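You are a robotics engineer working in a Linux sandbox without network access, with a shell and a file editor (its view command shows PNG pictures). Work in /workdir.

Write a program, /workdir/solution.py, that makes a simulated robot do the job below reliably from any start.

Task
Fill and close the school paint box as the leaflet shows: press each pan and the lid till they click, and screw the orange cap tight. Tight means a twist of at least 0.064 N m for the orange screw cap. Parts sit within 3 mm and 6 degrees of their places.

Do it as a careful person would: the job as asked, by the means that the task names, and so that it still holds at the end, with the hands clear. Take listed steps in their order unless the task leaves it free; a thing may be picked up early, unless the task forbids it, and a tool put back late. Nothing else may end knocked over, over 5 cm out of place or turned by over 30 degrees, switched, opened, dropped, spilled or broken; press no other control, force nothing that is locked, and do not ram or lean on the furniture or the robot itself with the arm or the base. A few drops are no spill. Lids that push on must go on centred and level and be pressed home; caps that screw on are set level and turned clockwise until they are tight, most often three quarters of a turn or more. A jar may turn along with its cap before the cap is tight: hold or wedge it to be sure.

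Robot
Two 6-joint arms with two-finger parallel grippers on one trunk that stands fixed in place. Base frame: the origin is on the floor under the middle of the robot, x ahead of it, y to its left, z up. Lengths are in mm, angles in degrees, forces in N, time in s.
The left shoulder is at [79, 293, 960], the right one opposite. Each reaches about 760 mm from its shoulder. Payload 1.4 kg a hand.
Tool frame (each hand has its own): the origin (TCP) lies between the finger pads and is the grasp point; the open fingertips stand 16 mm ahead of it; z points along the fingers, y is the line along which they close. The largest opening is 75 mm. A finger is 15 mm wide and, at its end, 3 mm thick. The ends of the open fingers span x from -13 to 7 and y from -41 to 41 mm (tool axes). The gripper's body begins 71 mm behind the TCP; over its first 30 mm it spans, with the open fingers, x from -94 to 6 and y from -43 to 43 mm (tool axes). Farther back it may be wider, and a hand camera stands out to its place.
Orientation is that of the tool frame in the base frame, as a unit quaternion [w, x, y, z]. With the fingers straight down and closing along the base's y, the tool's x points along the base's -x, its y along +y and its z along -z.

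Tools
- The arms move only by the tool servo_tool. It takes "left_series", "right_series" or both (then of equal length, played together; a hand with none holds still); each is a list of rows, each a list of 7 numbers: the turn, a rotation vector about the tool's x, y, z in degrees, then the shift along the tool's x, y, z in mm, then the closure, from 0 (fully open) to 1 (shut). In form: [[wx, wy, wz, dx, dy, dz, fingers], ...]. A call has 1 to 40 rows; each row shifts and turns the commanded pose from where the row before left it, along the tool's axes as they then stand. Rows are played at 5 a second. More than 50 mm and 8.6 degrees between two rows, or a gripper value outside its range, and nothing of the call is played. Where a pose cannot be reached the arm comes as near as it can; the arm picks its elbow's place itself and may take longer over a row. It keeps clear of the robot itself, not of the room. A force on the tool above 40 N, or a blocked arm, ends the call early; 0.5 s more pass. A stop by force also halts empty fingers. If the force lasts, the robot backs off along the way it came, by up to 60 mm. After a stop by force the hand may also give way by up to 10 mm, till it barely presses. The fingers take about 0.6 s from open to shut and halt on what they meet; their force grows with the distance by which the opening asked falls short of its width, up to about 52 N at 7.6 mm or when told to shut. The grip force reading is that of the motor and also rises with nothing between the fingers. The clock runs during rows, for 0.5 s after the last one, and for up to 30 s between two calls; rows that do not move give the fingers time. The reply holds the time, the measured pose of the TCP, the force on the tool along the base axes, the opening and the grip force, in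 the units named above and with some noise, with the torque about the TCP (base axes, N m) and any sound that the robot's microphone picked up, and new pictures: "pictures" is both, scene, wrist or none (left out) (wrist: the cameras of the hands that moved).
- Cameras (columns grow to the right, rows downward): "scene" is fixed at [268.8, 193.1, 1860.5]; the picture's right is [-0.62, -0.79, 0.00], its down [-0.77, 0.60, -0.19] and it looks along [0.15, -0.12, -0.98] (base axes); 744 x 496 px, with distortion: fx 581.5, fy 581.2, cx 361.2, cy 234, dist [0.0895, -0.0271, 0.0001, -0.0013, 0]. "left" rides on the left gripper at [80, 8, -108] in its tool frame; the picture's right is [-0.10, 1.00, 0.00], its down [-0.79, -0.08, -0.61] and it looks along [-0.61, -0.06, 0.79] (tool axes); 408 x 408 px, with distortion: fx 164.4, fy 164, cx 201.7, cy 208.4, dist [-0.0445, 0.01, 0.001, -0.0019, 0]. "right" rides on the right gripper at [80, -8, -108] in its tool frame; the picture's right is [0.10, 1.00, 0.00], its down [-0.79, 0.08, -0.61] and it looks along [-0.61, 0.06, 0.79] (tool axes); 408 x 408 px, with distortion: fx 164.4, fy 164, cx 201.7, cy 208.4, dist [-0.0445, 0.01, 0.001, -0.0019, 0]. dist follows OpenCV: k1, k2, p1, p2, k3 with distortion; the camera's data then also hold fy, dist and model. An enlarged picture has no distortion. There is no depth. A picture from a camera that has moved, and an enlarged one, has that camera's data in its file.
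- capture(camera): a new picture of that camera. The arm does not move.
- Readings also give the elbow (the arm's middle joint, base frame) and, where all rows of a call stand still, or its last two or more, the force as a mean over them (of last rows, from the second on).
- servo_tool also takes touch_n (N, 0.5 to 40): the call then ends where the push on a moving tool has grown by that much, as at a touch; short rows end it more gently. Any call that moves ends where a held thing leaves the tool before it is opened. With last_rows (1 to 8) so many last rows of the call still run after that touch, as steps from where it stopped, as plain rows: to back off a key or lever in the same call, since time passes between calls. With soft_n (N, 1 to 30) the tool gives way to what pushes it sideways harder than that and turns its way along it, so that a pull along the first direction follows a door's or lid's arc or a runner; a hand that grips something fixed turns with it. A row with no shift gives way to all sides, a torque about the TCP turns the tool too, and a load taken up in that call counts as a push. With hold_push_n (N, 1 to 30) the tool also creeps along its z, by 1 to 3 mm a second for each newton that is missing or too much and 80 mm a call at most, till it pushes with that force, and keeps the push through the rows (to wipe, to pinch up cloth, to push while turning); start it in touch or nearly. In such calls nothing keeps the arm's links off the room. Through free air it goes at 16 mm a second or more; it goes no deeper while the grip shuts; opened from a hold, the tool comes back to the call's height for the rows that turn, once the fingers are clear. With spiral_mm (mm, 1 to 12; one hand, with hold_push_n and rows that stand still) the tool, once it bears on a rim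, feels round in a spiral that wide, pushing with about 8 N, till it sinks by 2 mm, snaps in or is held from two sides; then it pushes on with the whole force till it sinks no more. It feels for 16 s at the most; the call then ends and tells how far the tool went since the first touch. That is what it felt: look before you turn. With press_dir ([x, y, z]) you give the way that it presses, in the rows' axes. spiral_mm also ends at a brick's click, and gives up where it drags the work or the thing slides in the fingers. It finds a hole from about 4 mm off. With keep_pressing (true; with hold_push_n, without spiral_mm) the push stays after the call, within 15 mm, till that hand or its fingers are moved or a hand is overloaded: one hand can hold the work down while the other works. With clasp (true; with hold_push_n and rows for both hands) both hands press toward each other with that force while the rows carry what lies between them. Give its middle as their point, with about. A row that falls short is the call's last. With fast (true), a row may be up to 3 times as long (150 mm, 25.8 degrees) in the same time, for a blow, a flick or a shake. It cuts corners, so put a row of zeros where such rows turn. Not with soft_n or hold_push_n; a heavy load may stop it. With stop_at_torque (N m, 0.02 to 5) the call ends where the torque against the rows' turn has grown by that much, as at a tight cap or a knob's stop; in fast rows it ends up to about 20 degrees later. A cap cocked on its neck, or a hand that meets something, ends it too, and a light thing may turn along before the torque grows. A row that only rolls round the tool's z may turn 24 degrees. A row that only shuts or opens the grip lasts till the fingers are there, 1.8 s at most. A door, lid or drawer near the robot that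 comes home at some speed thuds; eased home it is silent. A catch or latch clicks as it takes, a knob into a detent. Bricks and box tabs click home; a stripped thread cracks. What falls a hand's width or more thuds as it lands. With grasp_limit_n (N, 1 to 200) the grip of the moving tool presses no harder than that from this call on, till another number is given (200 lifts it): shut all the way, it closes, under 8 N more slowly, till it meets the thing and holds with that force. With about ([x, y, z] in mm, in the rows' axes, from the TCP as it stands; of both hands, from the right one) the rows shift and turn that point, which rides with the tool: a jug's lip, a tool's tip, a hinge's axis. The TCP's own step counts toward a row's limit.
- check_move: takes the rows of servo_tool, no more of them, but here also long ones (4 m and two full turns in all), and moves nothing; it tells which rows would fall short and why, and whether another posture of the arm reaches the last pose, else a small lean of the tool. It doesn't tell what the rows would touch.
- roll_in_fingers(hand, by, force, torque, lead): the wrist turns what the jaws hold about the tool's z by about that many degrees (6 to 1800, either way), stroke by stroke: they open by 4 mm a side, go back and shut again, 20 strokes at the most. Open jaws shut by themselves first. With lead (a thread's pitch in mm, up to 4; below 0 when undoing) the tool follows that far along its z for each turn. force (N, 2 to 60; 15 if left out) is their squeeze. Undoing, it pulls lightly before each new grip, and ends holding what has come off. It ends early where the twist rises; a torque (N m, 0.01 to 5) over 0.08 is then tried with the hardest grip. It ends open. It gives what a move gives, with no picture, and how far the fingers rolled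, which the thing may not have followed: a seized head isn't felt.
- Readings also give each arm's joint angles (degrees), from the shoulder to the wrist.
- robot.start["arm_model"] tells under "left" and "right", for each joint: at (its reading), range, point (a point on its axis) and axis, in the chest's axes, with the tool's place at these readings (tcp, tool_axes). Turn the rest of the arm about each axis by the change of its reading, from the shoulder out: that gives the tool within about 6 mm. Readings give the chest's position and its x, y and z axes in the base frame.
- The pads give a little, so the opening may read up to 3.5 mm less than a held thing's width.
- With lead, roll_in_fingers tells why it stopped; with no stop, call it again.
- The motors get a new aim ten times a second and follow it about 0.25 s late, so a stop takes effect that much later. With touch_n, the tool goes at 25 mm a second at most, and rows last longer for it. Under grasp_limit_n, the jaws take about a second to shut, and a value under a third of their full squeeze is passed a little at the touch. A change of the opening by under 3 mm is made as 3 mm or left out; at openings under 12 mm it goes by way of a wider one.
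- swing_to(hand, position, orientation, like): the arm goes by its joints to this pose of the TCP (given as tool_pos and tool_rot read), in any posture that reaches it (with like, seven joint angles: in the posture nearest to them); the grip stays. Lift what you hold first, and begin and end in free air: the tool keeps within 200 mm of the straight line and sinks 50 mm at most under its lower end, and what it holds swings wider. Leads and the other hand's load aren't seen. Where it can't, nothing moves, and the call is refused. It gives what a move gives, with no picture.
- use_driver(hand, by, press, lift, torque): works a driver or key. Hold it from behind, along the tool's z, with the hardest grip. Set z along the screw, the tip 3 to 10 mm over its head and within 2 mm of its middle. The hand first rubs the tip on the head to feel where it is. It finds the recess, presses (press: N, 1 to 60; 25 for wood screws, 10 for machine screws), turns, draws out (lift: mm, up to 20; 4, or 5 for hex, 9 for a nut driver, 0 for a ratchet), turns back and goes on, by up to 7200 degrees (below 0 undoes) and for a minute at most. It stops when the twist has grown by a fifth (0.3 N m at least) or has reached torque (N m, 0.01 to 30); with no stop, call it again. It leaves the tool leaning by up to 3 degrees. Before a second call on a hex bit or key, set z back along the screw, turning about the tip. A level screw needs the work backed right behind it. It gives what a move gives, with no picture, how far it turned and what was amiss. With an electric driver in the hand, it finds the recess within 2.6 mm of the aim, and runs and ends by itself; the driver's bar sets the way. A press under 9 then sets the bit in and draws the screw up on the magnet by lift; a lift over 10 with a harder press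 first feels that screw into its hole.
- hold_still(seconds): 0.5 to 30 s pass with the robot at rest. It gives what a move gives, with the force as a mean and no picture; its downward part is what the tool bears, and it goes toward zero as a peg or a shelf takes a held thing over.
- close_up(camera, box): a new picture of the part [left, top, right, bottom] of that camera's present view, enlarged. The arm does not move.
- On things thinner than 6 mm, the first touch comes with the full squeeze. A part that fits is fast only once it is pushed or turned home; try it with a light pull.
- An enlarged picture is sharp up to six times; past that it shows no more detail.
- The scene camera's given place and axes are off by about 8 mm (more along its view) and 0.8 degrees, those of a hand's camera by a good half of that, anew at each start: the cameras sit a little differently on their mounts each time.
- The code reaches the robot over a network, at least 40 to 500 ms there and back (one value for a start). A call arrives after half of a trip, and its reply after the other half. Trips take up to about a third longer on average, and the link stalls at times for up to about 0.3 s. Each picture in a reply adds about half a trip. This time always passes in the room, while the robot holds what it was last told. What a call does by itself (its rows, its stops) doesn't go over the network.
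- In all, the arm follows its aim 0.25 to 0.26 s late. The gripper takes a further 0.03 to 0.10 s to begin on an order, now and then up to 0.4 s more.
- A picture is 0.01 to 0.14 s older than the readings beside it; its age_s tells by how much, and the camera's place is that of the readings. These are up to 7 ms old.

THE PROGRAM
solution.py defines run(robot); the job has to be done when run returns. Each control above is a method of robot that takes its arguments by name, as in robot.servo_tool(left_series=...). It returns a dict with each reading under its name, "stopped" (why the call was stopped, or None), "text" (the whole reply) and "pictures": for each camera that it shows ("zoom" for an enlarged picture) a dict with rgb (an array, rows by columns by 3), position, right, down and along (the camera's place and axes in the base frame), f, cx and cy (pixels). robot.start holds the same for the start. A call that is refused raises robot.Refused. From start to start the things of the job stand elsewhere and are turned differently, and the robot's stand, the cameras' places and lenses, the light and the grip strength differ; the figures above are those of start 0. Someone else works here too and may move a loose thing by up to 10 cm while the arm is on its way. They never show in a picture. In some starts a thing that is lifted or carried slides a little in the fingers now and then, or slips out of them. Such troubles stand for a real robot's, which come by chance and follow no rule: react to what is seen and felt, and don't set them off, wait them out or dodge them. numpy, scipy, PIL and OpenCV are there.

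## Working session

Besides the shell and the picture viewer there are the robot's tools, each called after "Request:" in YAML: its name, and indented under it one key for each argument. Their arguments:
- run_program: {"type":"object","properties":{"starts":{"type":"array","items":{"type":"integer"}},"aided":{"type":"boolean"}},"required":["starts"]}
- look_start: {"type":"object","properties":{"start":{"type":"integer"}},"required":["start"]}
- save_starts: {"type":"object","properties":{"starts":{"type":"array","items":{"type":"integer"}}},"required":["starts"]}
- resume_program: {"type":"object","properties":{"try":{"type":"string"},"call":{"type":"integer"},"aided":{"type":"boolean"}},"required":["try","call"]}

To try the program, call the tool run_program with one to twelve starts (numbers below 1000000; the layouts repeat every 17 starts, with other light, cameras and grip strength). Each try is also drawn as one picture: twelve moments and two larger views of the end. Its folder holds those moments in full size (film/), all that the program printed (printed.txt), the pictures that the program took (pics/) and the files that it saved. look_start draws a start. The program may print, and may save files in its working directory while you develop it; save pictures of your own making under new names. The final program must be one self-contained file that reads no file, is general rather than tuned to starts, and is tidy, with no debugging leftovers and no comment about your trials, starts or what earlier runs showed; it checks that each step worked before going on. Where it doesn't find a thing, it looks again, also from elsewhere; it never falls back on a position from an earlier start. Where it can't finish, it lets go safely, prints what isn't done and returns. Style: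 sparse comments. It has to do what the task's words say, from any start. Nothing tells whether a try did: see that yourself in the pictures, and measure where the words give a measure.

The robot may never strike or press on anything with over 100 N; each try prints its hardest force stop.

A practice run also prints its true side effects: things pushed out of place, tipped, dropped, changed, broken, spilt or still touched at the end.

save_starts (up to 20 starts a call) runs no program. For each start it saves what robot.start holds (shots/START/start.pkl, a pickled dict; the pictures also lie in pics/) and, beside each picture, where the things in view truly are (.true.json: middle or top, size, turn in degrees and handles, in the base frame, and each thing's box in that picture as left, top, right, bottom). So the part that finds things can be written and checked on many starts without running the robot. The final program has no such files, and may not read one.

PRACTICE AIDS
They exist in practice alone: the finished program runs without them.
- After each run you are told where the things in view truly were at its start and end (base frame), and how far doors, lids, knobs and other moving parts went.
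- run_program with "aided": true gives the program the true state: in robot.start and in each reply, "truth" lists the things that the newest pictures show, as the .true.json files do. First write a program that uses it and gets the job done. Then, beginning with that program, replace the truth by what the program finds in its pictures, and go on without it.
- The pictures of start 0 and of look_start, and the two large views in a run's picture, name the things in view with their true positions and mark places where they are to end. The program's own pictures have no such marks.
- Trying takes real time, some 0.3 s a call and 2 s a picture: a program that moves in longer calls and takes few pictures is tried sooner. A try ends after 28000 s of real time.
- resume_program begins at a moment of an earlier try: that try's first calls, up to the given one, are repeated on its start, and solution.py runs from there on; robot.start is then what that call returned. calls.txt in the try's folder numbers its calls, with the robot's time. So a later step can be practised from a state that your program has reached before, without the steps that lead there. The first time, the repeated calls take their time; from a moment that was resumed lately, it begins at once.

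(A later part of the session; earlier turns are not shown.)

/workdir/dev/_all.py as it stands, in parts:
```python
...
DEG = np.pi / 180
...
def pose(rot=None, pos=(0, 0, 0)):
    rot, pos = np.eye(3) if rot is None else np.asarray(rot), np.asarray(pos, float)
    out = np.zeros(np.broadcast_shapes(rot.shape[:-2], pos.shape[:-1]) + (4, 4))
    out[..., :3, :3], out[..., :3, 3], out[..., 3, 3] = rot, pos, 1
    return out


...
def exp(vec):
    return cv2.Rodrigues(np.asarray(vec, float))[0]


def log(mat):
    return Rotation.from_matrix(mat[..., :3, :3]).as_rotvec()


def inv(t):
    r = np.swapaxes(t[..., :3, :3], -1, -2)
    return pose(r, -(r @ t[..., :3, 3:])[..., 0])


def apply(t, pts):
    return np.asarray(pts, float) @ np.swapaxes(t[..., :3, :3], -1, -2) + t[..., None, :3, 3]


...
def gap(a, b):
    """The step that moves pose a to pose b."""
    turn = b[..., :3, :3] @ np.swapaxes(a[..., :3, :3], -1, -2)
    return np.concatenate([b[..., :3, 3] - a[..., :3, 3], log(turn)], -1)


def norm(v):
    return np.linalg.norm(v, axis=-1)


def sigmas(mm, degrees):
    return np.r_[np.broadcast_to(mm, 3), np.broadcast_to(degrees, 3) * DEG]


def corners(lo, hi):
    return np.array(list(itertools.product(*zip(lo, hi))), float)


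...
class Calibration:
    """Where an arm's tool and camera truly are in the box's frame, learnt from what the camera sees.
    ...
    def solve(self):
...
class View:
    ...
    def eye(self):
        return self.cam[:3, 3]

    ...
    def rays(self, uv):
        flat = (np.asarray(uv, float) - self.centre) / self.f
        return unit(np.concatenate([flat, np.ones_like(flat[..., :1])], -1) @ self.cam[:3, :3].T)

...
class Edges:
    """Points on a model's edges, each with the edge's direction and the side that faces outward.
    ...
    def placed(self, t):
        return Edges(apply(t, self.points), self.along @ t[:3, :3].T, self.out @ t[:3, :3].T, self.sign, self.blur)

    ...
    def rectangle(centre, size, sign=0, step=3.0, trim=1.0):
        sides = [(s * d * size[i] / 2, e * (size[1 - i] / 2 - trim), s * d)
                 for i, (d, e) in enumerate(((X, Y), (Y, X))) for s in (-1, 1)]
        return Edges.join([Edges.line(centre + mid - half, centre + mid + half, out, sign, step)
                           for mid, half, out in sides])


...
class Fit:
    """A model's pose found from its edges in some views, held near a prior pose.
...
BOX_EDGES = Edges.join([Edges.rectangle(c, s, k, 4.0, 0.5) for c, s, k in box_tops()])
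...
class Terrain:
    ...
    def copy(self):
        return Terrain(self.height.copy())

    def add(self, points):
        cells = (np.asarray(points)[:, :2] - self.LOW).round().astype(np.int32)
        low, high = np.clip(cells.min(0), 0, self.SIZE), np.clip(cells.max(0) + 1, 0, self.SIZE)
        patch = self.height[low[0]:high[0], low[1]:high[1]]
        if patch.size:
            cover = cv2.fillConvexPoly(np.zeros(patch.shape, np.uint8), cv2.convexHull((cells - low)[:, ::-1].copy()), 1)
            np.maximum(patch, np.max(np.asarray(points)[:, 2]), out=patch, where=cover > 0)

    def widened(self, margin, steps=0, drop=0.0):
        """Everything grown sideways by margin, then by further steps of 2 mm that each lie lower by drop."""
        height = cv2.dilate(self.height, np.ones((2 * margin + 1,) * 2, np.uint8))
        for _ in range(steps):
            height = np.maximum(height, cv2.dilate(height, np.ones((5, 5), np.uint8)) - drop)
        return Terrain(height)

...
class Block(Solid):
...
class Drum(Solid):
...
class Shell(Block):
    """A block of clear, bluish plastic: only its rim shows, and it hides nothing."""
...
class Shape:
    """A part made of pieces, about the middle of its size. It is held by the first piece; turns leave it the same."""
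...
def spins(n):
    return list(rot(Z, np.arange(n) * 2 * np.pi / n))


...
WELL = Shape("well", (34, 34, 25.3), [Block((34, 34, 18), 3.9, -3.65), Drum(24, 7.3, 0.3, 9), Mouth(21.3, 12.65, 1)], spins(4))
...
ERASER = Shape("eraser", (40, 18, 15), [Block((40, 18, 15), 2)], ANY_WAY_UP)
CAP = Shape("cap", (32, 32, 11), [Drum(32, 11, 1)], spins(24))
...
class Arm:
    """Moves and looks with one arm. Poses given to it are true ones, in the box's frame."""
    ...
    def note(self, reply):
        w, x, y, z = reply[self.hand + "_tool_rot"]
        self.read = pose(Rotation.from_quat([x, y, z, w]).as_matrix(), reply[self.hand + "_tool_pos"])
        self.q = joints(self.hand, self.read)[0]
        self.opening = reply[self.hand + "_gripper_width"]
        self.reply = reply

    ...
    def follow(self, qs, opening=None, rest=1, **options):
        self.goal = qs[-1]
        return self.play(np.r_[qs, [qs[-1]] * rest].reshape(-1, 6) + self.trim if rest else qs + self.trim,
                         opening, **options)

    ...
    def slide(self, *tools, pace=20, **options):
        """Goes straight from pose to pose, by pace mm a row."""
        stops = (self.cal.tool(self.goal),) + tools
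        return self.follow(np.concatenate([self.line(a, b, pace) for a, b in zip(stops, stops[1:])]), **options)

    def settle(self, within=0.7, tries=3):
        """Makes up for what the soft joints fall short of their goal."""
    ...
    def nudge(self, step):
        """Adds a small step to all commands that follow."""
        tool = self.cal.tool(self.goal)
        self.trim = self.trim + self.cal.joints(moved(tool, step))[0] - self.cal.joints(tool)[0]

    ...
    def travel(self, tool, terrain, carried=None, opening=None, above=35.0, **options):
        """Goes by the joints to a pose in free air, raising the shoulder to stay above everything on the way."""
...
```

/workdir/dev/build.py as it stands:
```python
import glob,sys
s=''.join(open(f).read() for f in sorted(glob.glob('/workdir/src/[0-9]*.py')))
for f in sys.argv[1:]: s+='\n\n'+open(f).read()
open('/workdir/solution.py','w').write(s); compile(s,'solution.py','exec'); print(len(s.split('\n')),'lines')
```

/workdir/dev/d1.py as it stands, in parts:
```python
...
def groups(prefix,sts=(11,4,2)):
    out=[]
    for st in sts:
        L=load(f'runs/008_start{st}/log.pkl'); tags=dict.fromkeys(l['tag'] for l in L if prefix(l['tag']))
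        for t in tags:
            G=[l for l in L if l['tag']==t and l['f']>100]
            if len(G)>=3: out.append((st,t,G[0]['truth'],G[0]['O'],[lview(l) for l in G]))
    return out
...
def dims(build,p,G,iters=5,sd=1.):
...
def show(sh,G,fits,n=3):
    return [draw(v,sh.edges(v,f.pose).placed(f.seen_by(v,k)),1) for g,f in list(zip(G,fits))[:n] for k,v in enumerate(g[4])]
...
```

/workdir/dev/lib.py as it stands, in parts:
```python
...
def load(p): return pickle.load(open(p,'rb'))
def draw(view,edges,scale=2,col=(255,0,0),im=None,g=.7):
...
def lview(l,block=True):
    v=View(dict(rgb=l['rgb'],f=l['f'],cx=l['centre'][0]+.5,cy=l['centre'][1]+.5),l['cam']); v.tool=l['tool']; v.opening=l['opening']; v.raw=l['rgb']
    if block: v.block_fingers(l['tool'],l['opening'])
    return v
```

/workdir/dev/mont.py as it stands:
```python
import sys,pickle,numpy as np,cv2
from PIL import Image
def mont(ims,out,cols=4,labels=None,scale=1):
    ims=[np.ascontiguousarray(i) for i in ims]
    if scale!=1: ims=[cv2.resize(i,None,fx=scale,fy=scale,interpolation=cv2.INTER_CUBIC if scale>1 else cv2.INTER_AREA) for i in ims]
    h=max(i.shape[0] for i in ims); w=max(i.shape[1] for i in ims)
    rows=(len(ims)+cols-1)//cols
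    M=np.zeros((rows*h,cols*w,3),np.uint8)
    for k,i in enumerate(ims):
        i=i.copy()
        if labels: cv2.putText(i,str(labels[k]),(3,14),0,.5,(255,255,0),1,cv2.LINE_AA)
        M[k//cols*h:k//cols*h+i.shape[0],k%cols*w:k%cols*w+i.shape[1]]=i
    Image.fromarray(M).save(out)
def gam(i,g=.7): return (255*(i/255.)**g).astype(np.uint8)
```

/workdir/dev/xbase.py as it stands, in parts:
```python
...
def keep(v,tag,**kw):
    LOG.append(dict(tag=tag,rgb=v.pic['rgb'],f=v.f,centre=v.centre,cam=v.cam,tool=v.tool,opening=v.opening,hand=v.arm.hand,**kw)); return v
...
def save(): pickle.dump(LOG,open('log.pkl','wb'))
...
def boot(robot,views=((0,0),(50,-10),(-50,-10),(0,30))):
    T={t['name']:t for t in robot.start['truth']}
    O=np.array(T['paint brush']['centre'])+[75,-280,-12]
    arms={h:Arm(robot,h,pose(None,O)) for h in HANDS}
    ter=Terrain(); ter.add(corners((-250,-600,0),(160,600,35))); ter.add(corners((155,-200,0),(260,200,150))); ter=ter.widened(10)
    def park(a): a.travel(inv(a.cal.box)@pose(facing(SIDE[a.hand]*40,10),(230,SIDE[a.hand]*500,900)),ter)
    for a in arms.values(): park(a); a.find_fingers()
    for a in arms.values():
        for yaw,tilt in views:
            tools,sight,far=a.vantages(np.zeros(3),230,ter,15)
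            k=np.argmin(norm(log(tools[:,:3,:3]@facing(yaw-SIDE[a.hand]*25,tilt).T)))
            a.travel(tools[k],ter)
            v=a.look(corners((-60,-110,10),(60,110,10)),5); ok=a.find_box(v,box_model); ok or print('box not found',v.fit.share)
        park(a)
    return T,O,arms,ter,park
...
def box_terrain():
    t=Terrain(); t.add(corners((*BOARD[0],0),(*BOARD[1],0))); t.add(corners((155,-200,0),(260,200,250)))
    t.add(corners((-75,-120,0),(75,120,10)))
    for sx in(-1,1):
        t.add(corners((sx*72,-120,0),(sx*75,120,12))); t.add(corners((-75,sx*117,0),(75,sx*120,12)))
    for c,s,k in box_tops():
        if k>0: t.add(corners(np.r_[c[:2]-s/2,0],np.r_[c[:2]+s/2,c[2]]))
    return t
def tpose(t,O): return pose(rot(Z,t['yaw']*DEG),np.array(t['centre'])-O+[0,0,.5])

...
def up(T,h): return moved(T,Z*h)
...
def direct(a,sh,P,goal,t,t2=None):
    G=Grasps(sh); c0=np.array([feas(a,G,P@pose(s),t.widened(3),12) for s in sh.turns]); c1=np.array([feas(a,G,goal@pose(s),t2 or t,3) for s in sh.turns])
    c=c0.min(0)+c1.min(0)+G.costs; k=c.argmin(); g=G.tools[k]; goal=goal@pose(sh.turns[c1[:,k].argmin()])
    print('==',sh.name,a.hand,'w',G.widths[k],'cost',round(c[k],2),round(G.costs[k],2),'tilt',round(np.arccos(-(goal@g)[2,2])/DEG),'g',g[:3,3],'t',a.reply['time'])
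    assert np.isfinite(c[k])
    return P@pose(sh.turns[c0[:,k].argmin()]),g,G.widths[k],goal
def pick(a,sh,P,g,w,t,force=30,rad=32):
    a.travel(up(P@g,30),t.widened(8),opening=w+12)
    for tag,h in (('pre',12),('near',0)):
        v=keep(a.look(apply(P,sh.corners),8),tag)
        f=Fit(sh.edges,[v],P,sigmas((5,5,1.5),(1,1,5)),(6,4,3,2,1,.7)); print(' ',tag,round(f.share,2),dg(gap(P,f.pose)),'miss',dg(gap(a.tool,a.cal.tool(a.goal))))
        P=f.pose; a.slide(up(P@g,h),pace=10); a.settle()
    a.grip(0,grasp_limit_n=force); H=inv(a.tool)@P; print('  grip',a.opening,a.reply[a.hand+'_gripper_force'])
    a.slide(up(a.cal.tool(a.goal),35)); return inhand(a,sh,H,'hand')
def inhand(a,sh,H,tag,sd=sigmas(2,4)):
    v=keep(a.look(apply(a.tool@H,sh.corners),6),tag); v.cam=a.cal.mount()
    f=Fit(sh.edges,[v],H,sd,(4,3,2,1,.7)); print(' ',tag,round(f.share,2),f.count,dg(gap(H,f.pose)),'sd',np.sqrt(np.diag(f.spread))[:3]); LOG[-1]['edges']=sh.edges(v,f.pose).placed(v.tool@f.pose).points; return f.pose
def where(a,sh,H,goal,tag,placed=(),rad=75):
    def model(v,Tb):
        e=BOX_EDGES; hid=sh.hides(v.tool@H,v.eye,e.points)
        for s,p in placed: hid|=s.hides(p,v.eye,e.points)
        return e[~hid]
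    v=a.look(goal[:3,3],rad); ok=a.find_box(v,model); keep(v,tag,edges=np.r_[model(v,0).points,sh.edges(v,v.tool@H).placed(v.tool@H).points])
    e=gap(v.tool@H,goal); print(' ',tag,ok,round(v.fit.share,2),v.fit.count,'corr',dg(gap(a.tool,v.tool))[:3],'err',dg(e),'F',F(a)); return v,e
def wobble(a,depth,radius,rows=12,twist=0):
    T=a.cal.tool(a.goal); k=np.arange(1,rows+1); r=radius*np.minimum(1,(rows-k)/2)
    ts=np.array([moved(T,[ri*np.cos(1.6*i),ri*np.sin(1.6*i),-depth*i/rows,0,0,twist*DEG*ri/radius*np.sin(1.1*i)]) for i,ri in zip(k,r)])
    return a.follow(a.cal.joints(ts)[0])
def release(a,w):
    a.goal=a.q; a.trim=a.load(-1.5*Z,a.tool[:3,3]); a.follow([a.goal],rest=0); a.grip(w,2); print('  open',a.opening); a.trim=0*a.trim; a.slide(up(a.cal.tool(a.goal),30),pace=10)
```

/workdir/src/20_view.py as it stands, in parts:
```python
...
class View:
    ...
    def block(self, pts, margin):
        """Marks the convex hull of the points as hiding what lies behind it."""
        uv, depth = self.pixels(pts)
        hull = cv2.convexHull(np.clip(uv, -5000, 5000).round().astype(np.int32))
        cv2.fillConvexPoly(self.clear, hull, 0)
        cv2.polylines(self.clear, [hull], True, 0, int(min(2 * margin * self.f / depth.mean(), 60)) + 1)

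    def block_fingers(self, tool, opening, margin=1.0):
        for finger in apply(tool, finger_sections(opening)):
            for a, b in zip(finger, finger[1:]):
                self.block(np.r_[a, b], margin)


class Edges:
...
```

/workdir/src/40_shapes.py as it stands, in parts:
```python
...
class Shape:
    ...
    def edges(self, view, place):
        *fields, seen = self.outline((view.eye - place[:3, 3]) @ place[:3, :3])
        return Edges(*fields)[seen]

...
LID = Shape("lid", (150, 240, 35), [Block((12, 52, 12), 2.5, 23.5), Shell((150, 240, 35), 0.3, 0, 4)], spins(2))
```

View /workdir/pics/a.png

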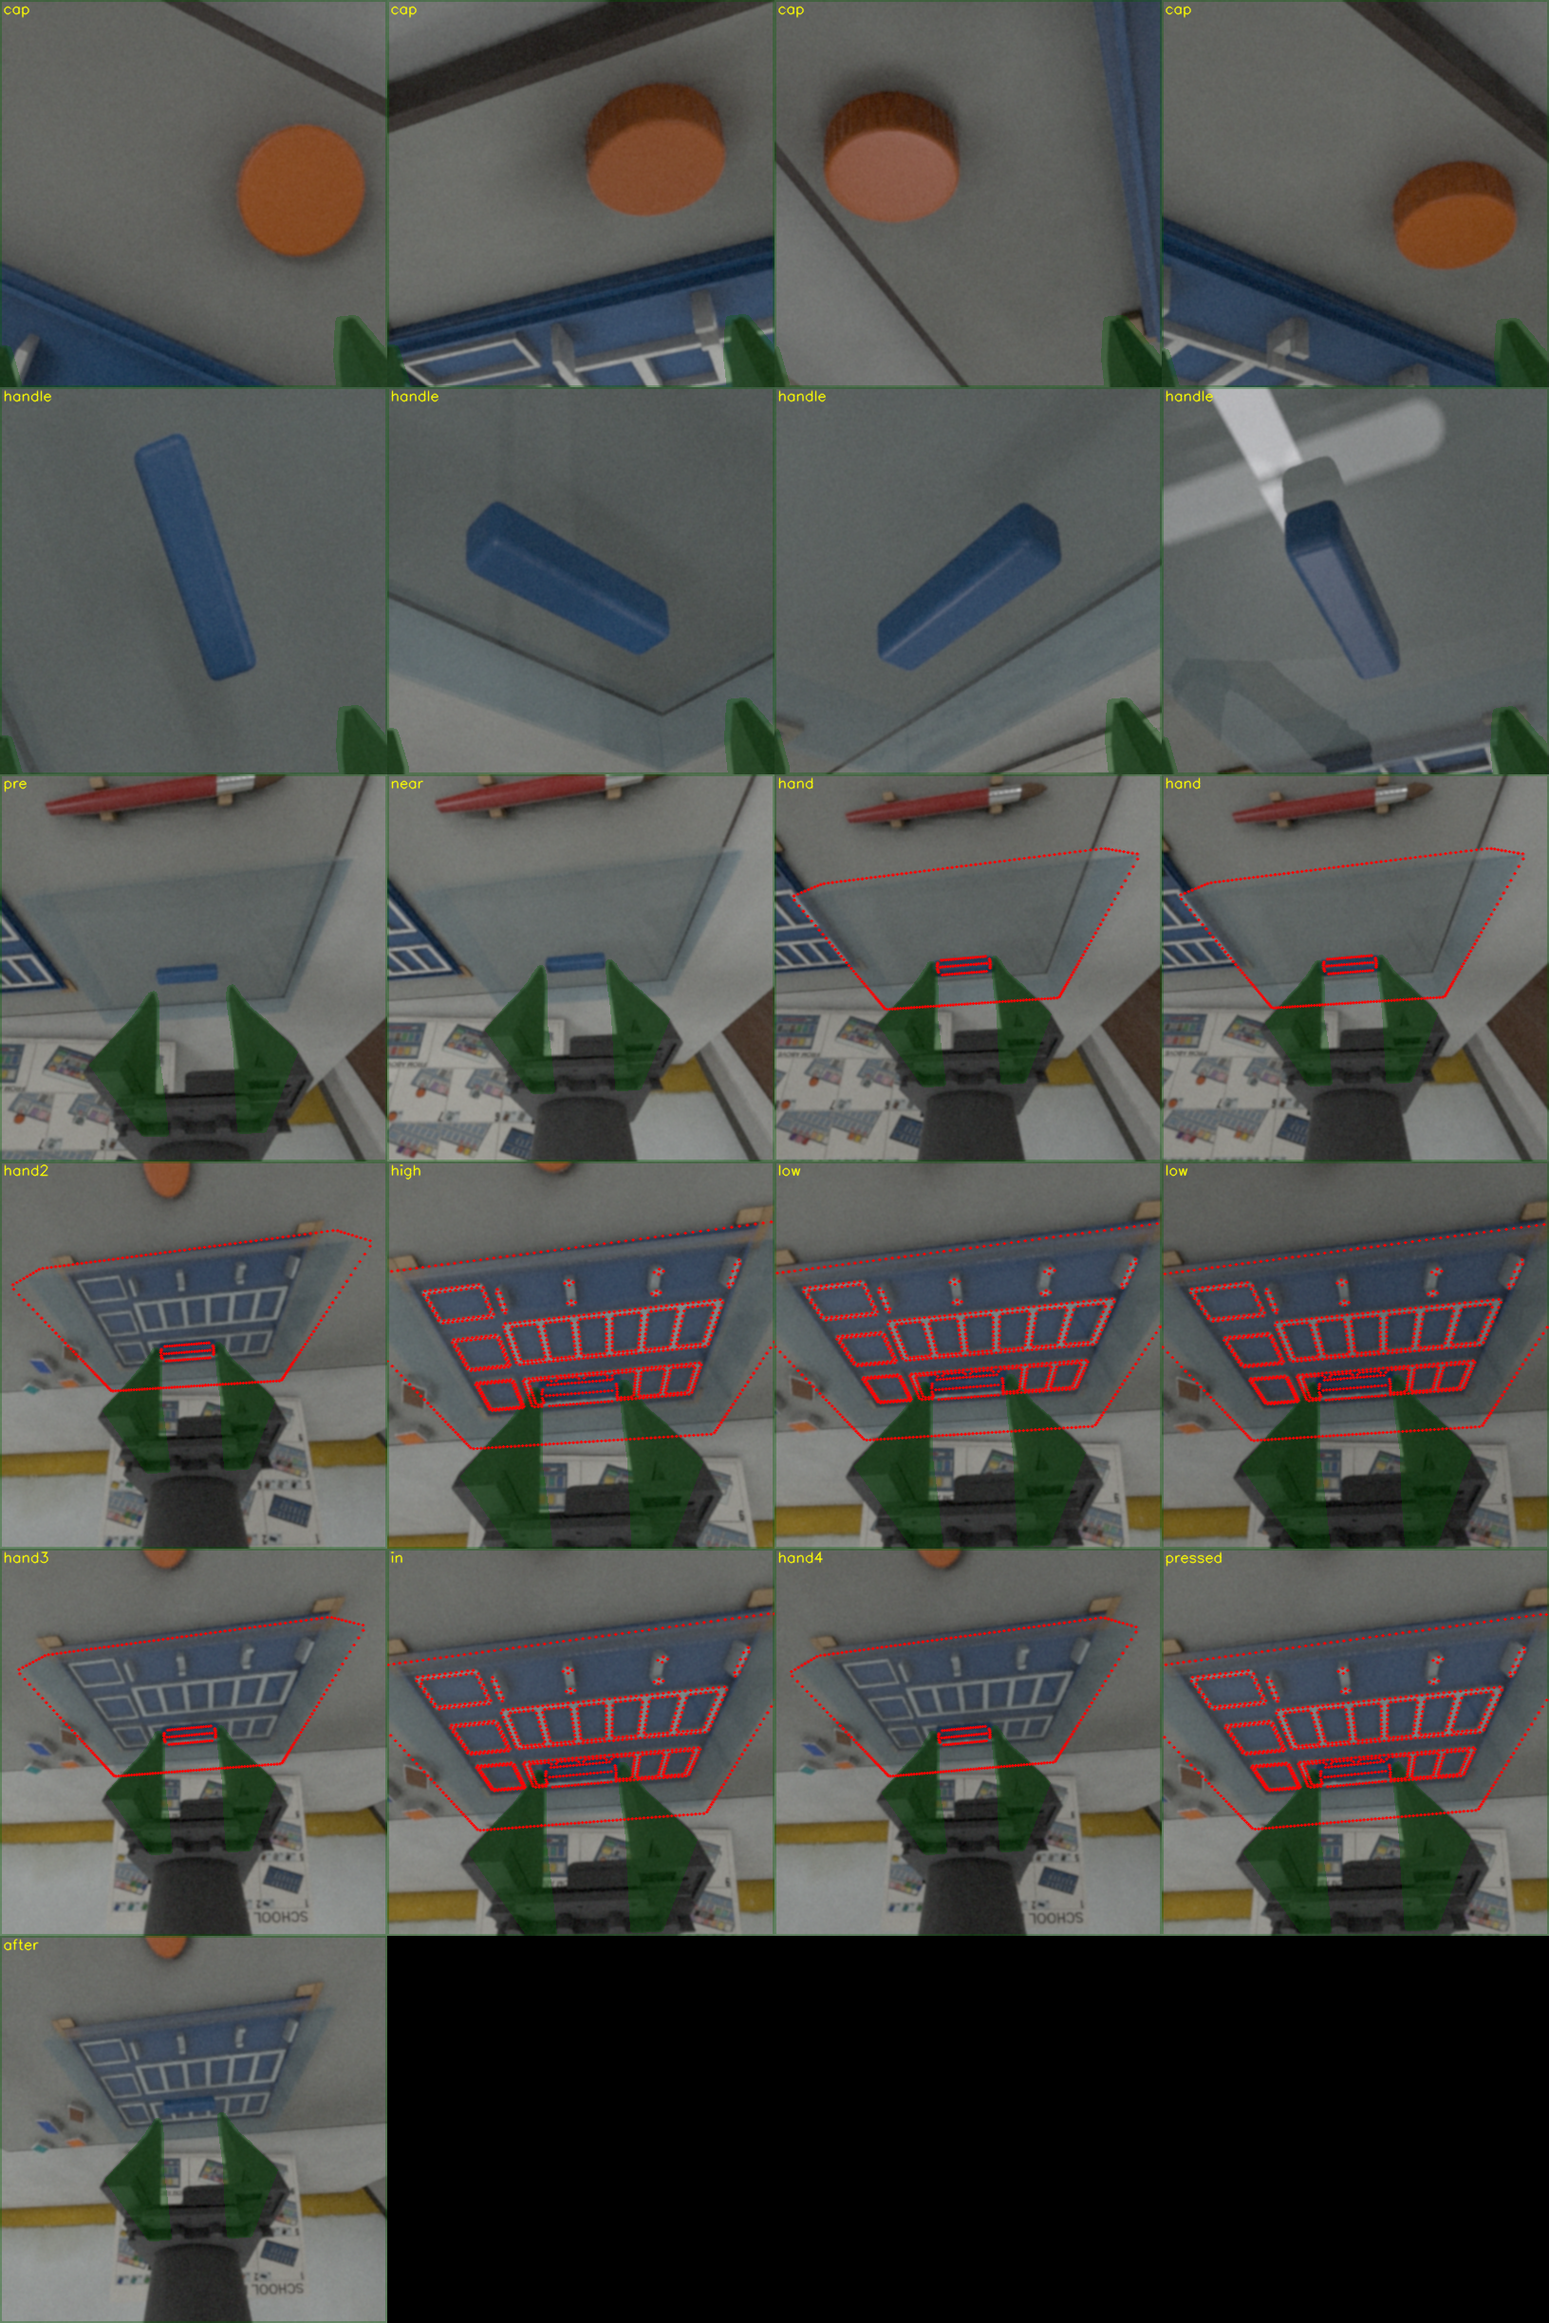

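```bash
cd /workdir && cat > dev/l3.py <<'E'
from lib import *
import d1
from d1 import *
L=load('runs/012_start15/log.pkl'); V=lambda t:[lview(l) for l in L if l['tag'] in t]
def tri(views,uvs):
    A=np.zeros((3,3));b=np.zeros(3)
    for v,u in zip(views,uvs):
        r=v.rays(np.array(u,float)); M=np.eye(3)-np.outer(r,r); A+=M; b+=M@v.eye
    return np.linalg.solve(A,b)
s=1632/1568
c=tri(V(['cap']),np.array([(304,193),(663-392,160),(902-784,160),(1472-1176,218)])*s); print(c)
cap=lambda p: Shape('c',(1,1,1),[Drum(p[0],p[1],p[2],0,2.37)],spins(2))
d1.init=lambda sh,g: Fit(sh.edges,g[4],pose(None,c),sigmas(4,2),(6,4,2,1,1),slack=1.2)
G=[(15,'cap',None,0,V(['cap']))]; p,F=dims(cap,[32,11,1],G,8); ims=show(cap(p),G,F)
c=tri(V(['handle']),np.array([(198,563-392),(575-392,585-392),(980-784,592-392),(1360-1176,595-392)])*s); print(c)
h=lambda p: Shape('c',(1,1,1),[Block(p[:3],p[3],0,2.37)],spins(2))
G=[(15,'handle',None,0,V(['handle']))]; p,F=dims(h,[12,60,12,2],G,8); ims+=show(h(p),G,F)
def lid(p): return Shape('lid',(p[0],p[1],p[2]),[Shell((p[0],p[1],p[2]),.3,p[2]/2,4.1),Block((12,60,p[3]),2,p[2]+p[3]/2,2.37)],spins(2))
G=[(15,'lid',None,0,V(['handle','pre','near']))]+groups(lambda t:t=='lid',(11,2))
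S={15:pose(None,(c[0],c[1],0)),11:pose(None,(40.7,287,0)),2:pose(exp(np.array([3.35,4.65,150.98])*DEG),(78.8,368.4,1))}
d1.init=lambda sh,g: Fit(sh.edges,g[4],S[g[0]],sigmas(4,2),(10,8,6,4,2,1,1),slack=1.2)
p,F=dims(lid,[150,240,35,12],G,8); ims+=show(lid(p),G,F,1)[-2:]+show(lid(p),G[1:],F[1:],1)[:2]
mont(ims,'pics/a.png',4)
E
python dev/l3.py
```

```text
[-127.55   -2.12    7.46]
p [31.72 11.82  1.54] sd [0.18 0.52 0.51]
   15 cap 0.83 [-127.45   -2.36    7.17] z 7.17 tilt 0.2 0.98 [1.3]
[ 39.92 283.28  38.36]
p [11.85 59.86 11.06  0.72] sd [0.22 0.34 0.53 0.54]
   15 handle 0.55 [ 38.79 283.26  41.8 ] z 41.8 tilt 2.1 1.83 [1.2]
p [149.68 239.41  35.62  13.91] sd [0.23 0.33 0.21 0.13]
   15 lid 0.51 [ 39.2  283.36  -1.18] z -1.18 tilt 0.5 1.89 [1.2]
   11 lid 0.75 [ 41.13 287.36  -2.06] z -2.06 tilt 0.6 2.02 [1.0]
   2 lid 0.83 [ 78.99 368.75  -0.26] z -0.26 tilt 4.6 2.1 [0.8]
```

View /workdir/pics/a.png

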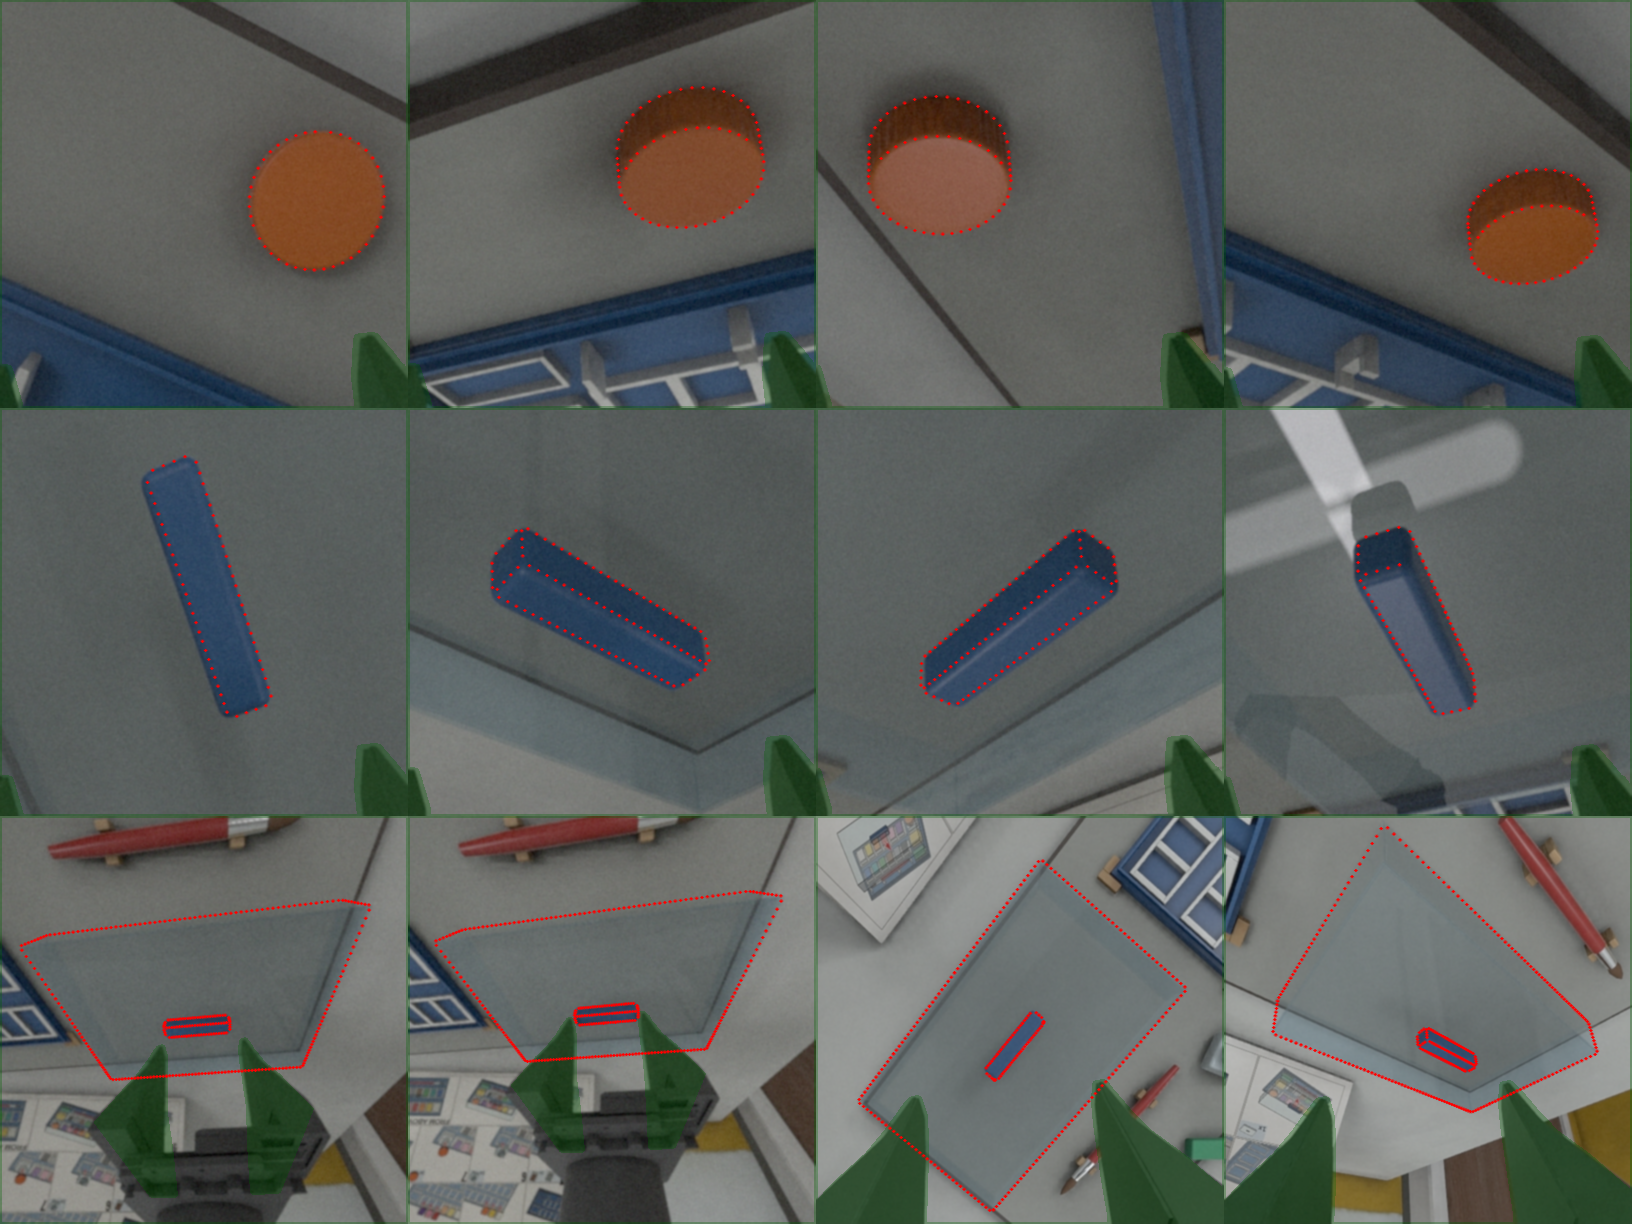

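```bash
cd /workdir && sed -i 's/^CAP = .*/CAP = Shape("cap", (31.7, 31.7, 12), [Drum(31.7, 12, 1.4)], spins(24))/; s/^LID = .*/LID = Shape("lid", (150, 240, 35.4), [Block((12, 60, 14), 2, 24.7), Shell((149.8, 239.8, 35.4), 0.3, 0, 4)], spins(2))/' src/40_shapes.py && cat > dev/l4.py <<'E'
from lib import *
L=load('runs/012_start15/log.pkl'); ims=[]
for l in L:
    if l['tag'] in('after','pressed'):
        v=lview(l); f=Fit(lambda v,T:BOX_EDGES,[v],np.eye(4),sigmas(2,.5),(3,2,1,1)); v.cam=inv(f.pose)@v.cam
        for z in (5,8,11,14):
            f=Fit(LID.edges,[v],pose(None,(0,0,z+17.7)),sigmas((.3,.3,3),.2),(3,2,1,1)); print(l['tag'],z,f.share,f.pose[:3,3]-[0,0,17.7])
        ims.append(draw(v,LID.edges(v,f.pose).placed(f.pose),2))
L=load('runs/011_start15/log.pkl')
V=[lview(l) for l in L]
for k in (1,2,3,7):
    v=V[k]; f=Fit(lambda v,T:BOX_EDGES,[v],np.eye(4),sigmas(1.5,.01),(2,1,1)); v.cam=inv(f.pose)@v.cam; print(f.share,f.pose[:3,3])
    im=draw(v,Edges.rectangle(np.array([0,0,0.]),(150,240),0,2),2); draw(v,Edges.rectangle(np.array([0,0,8.]),(150,240),0,2),2,(0,255,0),im); draw(v,Edges.rectangle(np.array([0,0,14.]),(145,235),0,2),2,(255,255,0),im); ims.append(im)
mont(ims[1:5],'pics/a.png',2)
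E
python dev/l4.py
```

```text
pressed 5 0.3728858091491064 [0.06 0.02 6.88]
pressed 8 0.3698365855898528 [0.04 0.03 7.07]
pressed 11 0.11628640941461835 [-0.   -0.   10.95]
pressed 14 0.22135106287710832 [ 0.06 -0.   16.11]
after 5 0.3916680628591264 [0.02 0.02 6.05]
after 8 0.3873437646689064 [0.   0.03 6.31]
after 11 0.3494797991860787 [-0.02  0.    6.99]
after 14 0.12361586386565158 [ 0.01 -0.01 14.53]
0.887272870088436 [0.53 0.07 0.67]
0.9849780800289445 [0.31 0.06 0.51]
0.9095204743115761 [ 1.82  0.07 -0.02]
0.8746523820246582 [ 0.36 -0.92  0.49]
```

View /workdir/pics/a.png

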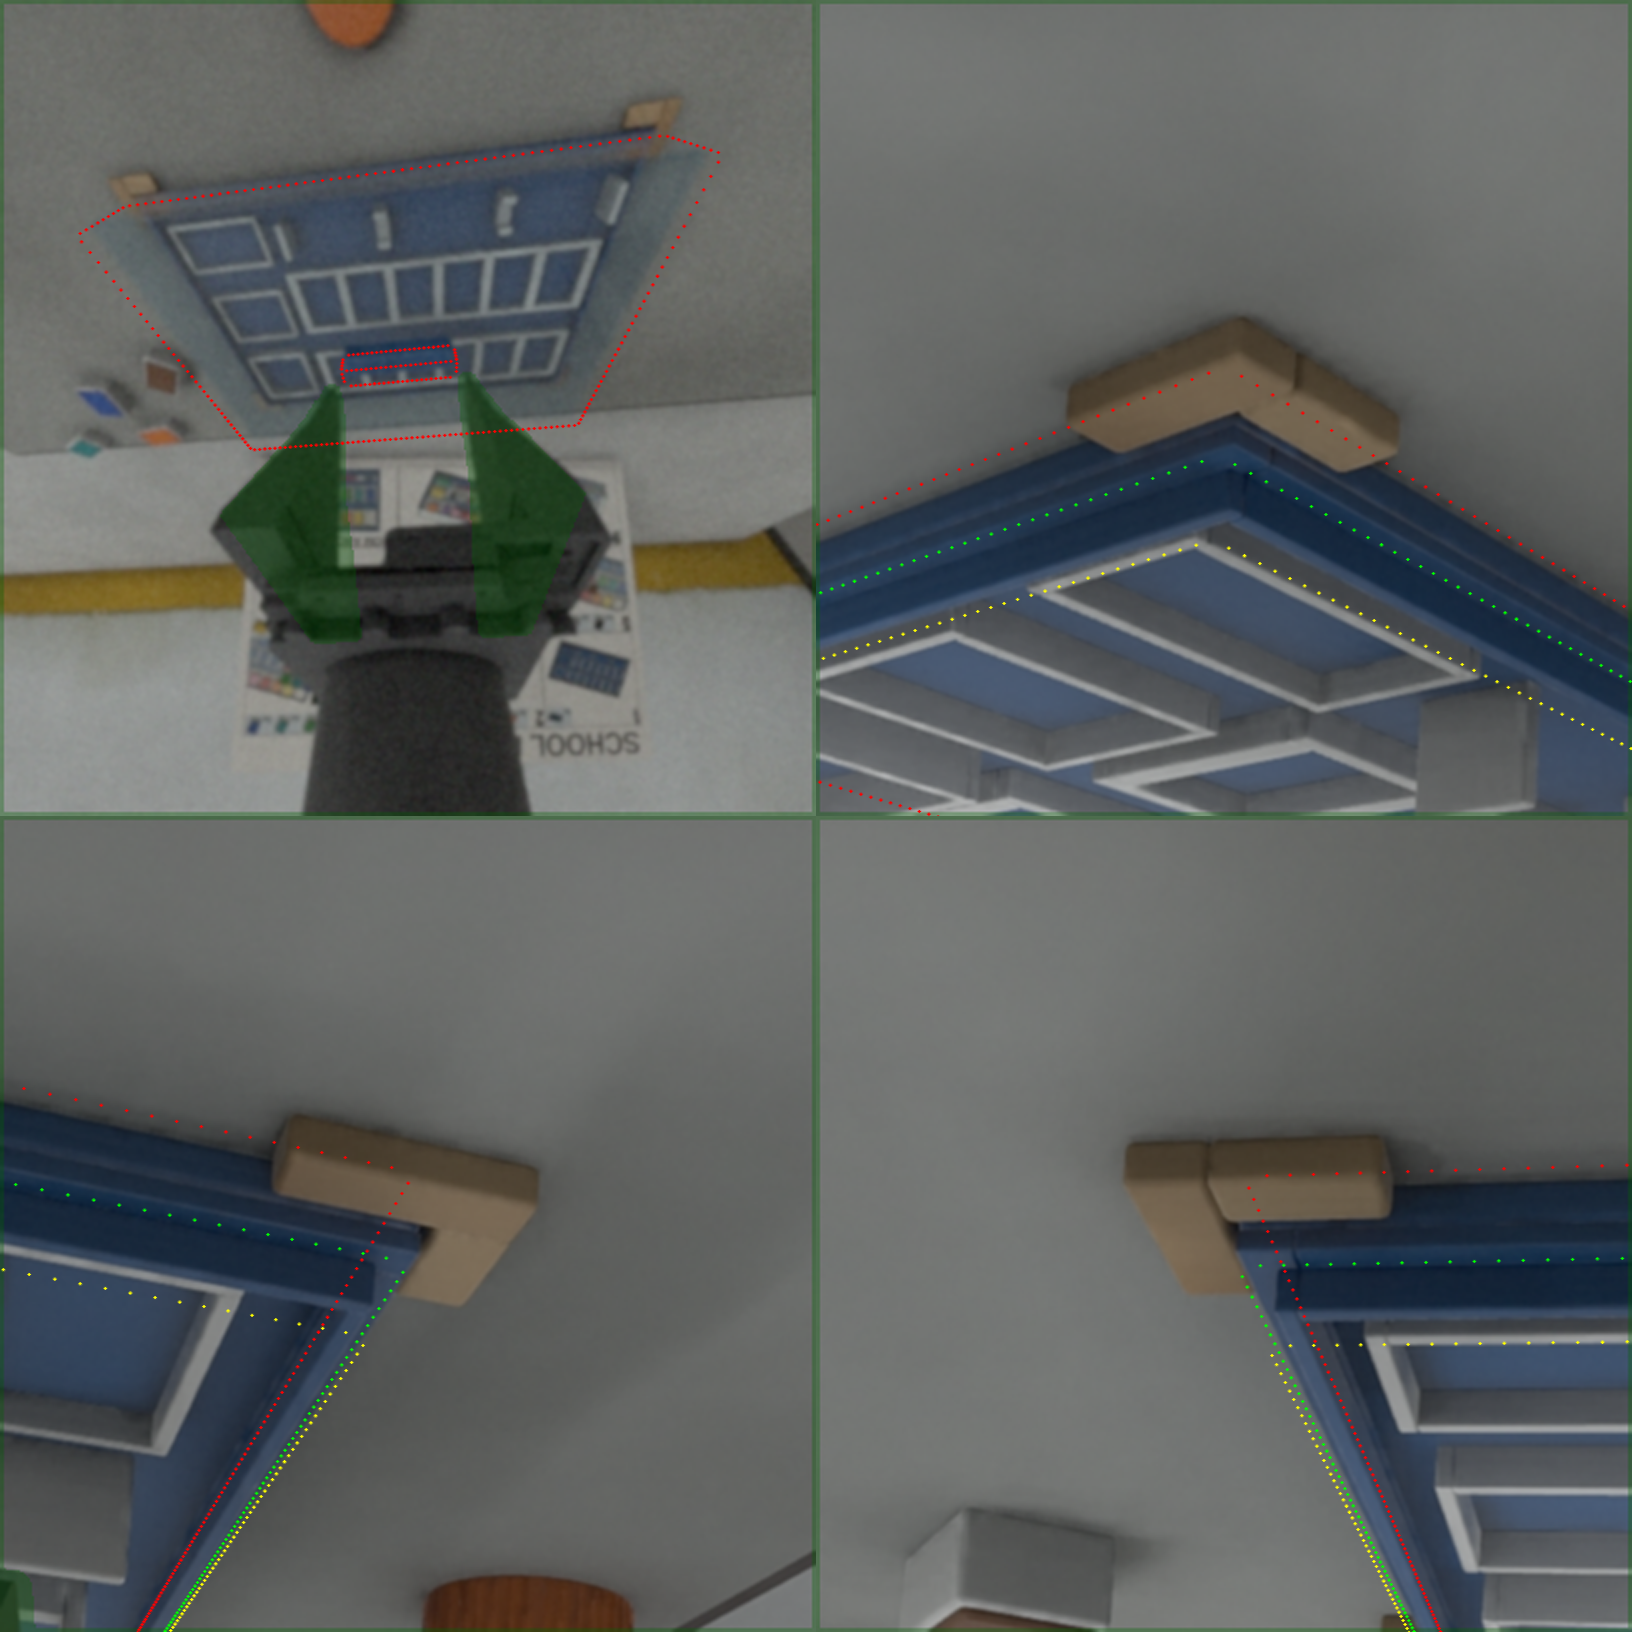

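```bash
cd /workdir && cat >> dev/xbase.py <<'E'
def put(a,sh,H,goal,w,t,drop,placed=(),force=3,rad=75):
    a.travel(up(goal,25)@inv(H),t.widened(8),apply(H,sh.corners),above=20)
    H=inhand(a,sh,H,'hand2',sigmas(1,2)); where(a,sh,H,goal,'high',placed,rad)
    a.slide(up(goal,drop+3)@inv(H),pace=10); a.settle()
    for it in range(3):
        v,e=where(a,sh,H,goal,'low',placed,rad)
        if norm(e[:2])<.7: break
        a.nudge(.7*gap(v.tool,up(goal,drop+3)@inv(H))); a.follow([a.goal])
    wobble(a,drop+3+force*2,1.2,14,.6); H=inhand(a,sh,H,'hand3'); where(a,sh,H,goal,'in',placed,rad); return H
def stash(name,**kw):
    for a in kw['arms'].values(): a.robot0=a.robot; a.robot=None
    st={h:{k:(v.__dict__ if k=='cal' else v) for k,v in a.__dict__.items() if k not in('robot0','reply')} for h,a in kw['arms'].items()}
    lens={h:{k:v for k,v in p.items() if k!='rgb'} for h,p in a.robot0.start['pictures'].items()}
    pickle.dump((st,lens,{k:v for k,v in kw.items() if k!='arms'}),open(name,'wb'))
    for a in kw['arms'].values(): a.robot=a.robot0
    print('stash at',a.robot.hold_still(seconds=.5)['time'])
def unstash(robot,name):
    st,lens,kw=pickle.load(open(name,'rb')); arms={}; robot.start['pictures']=lens
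    for h,d in st.items():
        a=arms[h]=Arm.__new__(Arm); a.__dict__.update(d); a.cal=Calibration.__new__(Calibration); a.cal.__dict__.update(d['cal']); a.robot=robot; a.note(robot.start)
    return arms,kw
E
cat > dev/x5.py <<'E'
def run(robot):
    T,O,arms,ter0,park=boot(robot,((0,0),(50,-10),(-50,-10),(0,30),(30,20),(-30,20)))
    a=arms['left']; t=box_terrain(); t.add(apply(pose(None,(41,287,24)),LID.corners)); t.add(apply(tpose(T['green eraser'],O),ERASER.corners))
    W=tpose(T['square water well'],O); C=pose(None,(-127.5,-2.4,6.5)); tt=t.copy(); tt.add(apply(W,WELL.corners)); tt.add(apply(C,CAP.corners))
    t1=t.copy(); t1.add(apply(C,CAP.corners))
    P,g,w,goal=direct(a,WELL,W,pose(None,(39,-88,17.65)),t1)
    H=pick(a,WELL,P,g,w,tt); H=put(a,WELL,H,goal,w,t1,8); release(a,w+6); park(a); placed=[(WELL,goal)]
    t.add(apply(goal,corners((-17,-17,0),(17,17,5.4)))); a=arms['right']
    P,g,w,goal=direct(a,CAP,C,pose(None,(39,-88,30)),t)
    H=pick(a,CAP,P,g,w,tt,15); t.add(apply(placed[0][1],WELL.corners)); H=put(a,CAP,H,goal,w,t,7,placed,2)
    save(); stash('state.pkl',arms=arms,H=H,goal=goal,w=w,W=placed[0][1])
E
python dev/build.py dev/xbase.py dev/x5.py
```

```text
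1142 lines
```

Request:
run_program:
  starts: [15]
  aided: true

```text
start 15: the program crashed; ended at 54 s after 32 calls; force stops 0; side effects: none; picture: runs/013_start15/film.png
truly, at the start (base frame, mm): paint brush middle [351.0, 270.0, 764.0], turned -90.0 degrees; yellow dabber middle [292.0, 376.0, 761.0], turned -177.0 degrees; green eraser middle [273.0, 166.0, 759.0], turned 13.0 degrees; square water well middle [272.0, 107.0, 764.0], turned 38.0 degrees; white paint pan middle [260.0, -408.0, 755.0], turned 72.0 degrees; yellow paint pan middle [363.0, -329.0, 759.0], turned -36.0 degrees; orange paint pan middle [521.0, -237.0, 759.0], turned 8.0 degrees; red paint pan middle [362.0, -273.0, 759.0], turned 171.0 degrees; pink paint pan middle [491.0, -424.0, 759.0], turned -113.0 degrees; purple paint pan middle [344.0, -396.0, 759.0], turned -18.0 degrees; blue paint pan middle [474.0, -252.0, 759.0], turned 79.0 degrees; teal paint pan middle [530.0, -319.0, 759.0], turned 28.0 degrees; green paint pan middle [278.0, -274.0, 759.0], turned 97.0 degrees; brown paint pan middle [454.0, -187.0, 759.0], turned 53.0 degrees; grey paint pan middle [455.0, -369.0, 759.0], turned -30.0 degrees; black paint pan middle [254.0, -349.0, 747.0], turned -11.0 degrees
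truly, at the end (base frame, mm): paint brush middle [351.0, 270.0, 764.0], turned -90.0 degrees; yellow dabber middle [292.0, 376.0, 761.0], turned -177.0 degrees; green eraser middle [273.0, 166.0, 759.0], turned 13.0 degrees; square water well middle [272.0, 107.0, 764.0], turned 38.0 degrees; white paint pan middle [260.0, -408.0, 755.0], turned 72.0 degrees; yellow paint pan middle [363.0, -329.0, 759.0], turned -36.0 degrees; orange paint pan middle [521.0, -237.0, 759.0], turned 8.0 degrees; red paint pan middle [362.0, -273.0, 759.0], turned 171.0 degrees; pink paint pan middle [491.0, -424.0, 759.0], turned -113.0 degrees; purple paint pan middle [344.0, -396.0, 759.0], turned -18.0 degrees; blue paint pan middle [474.0, -252.0, 759.0], turned 79.0 degrees; teal paint pan middle [530.0, -319.0, 759.0], turned 28.0 degrees; green paint pan middle [278.0, -274.0, 759.0], turned 97.0 degrees; brown paint pan middle [454.0, -187.0, 759.0], turned 53.0 degrees; grey paint pan middle [455.0, -369.0, 759.0], turned -30.0 degrees; black paint pan middle [254.0, -349.0, 747.0], turned -11.0 degrees
box not found 0.6459549768134779
== well left w 34.0 cost inf 0.27 tilt 90 g [  0.   -11.5   -3.65] t 31.0
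Traceback (most recent call last):
  File "solution.py", line 1136, in run
    P,g,w,goal=direct(a,WELL,W,pose(None,(39,-88,17.65)),t1)
               ~~~~~~^^^^^^^^^^^^^^^^^^^^^^^^^^^^^^^^^^^^^^^
  File "solution.py", line 1082, in direct
    assert np.isfinite(c[k])
           ~~~~~~~~~~~^^^^^^
AssertionError
```

```bash
cd /workdir && python - <<'E'
s=open('src/20_view.py').read()
s=s.replace('''                self.block(np.r_[a, b], margin)
''','''                self.block(np.r_[a, b], margin)
        self.block(apply(tool, corners((-100, -50, -120), (8, 50, -55))), margin)
''')
open('src/20_view.py','w').write(s)
s=open('dev/x5.py').read()
s=s.replace("a=arms['left']; t=","a=arms['right']; t=").replace("release(a,w+6); park(a);","release(a,w+6);")
open('dev/x5.py','w').write(s)
s=open('dev/xbase.py').read()
s=s.replace("ok or print('box not found',v.fit.share)","ok or (print('box not found',v.fit.share),keep(v,'boot',edges=BOX_EDGES.points))")
open('dev/xbase.py','w').write(s)
E
python dev/build.py dev/xbase.py dev/x5.py
```

```text
1143 lines
```

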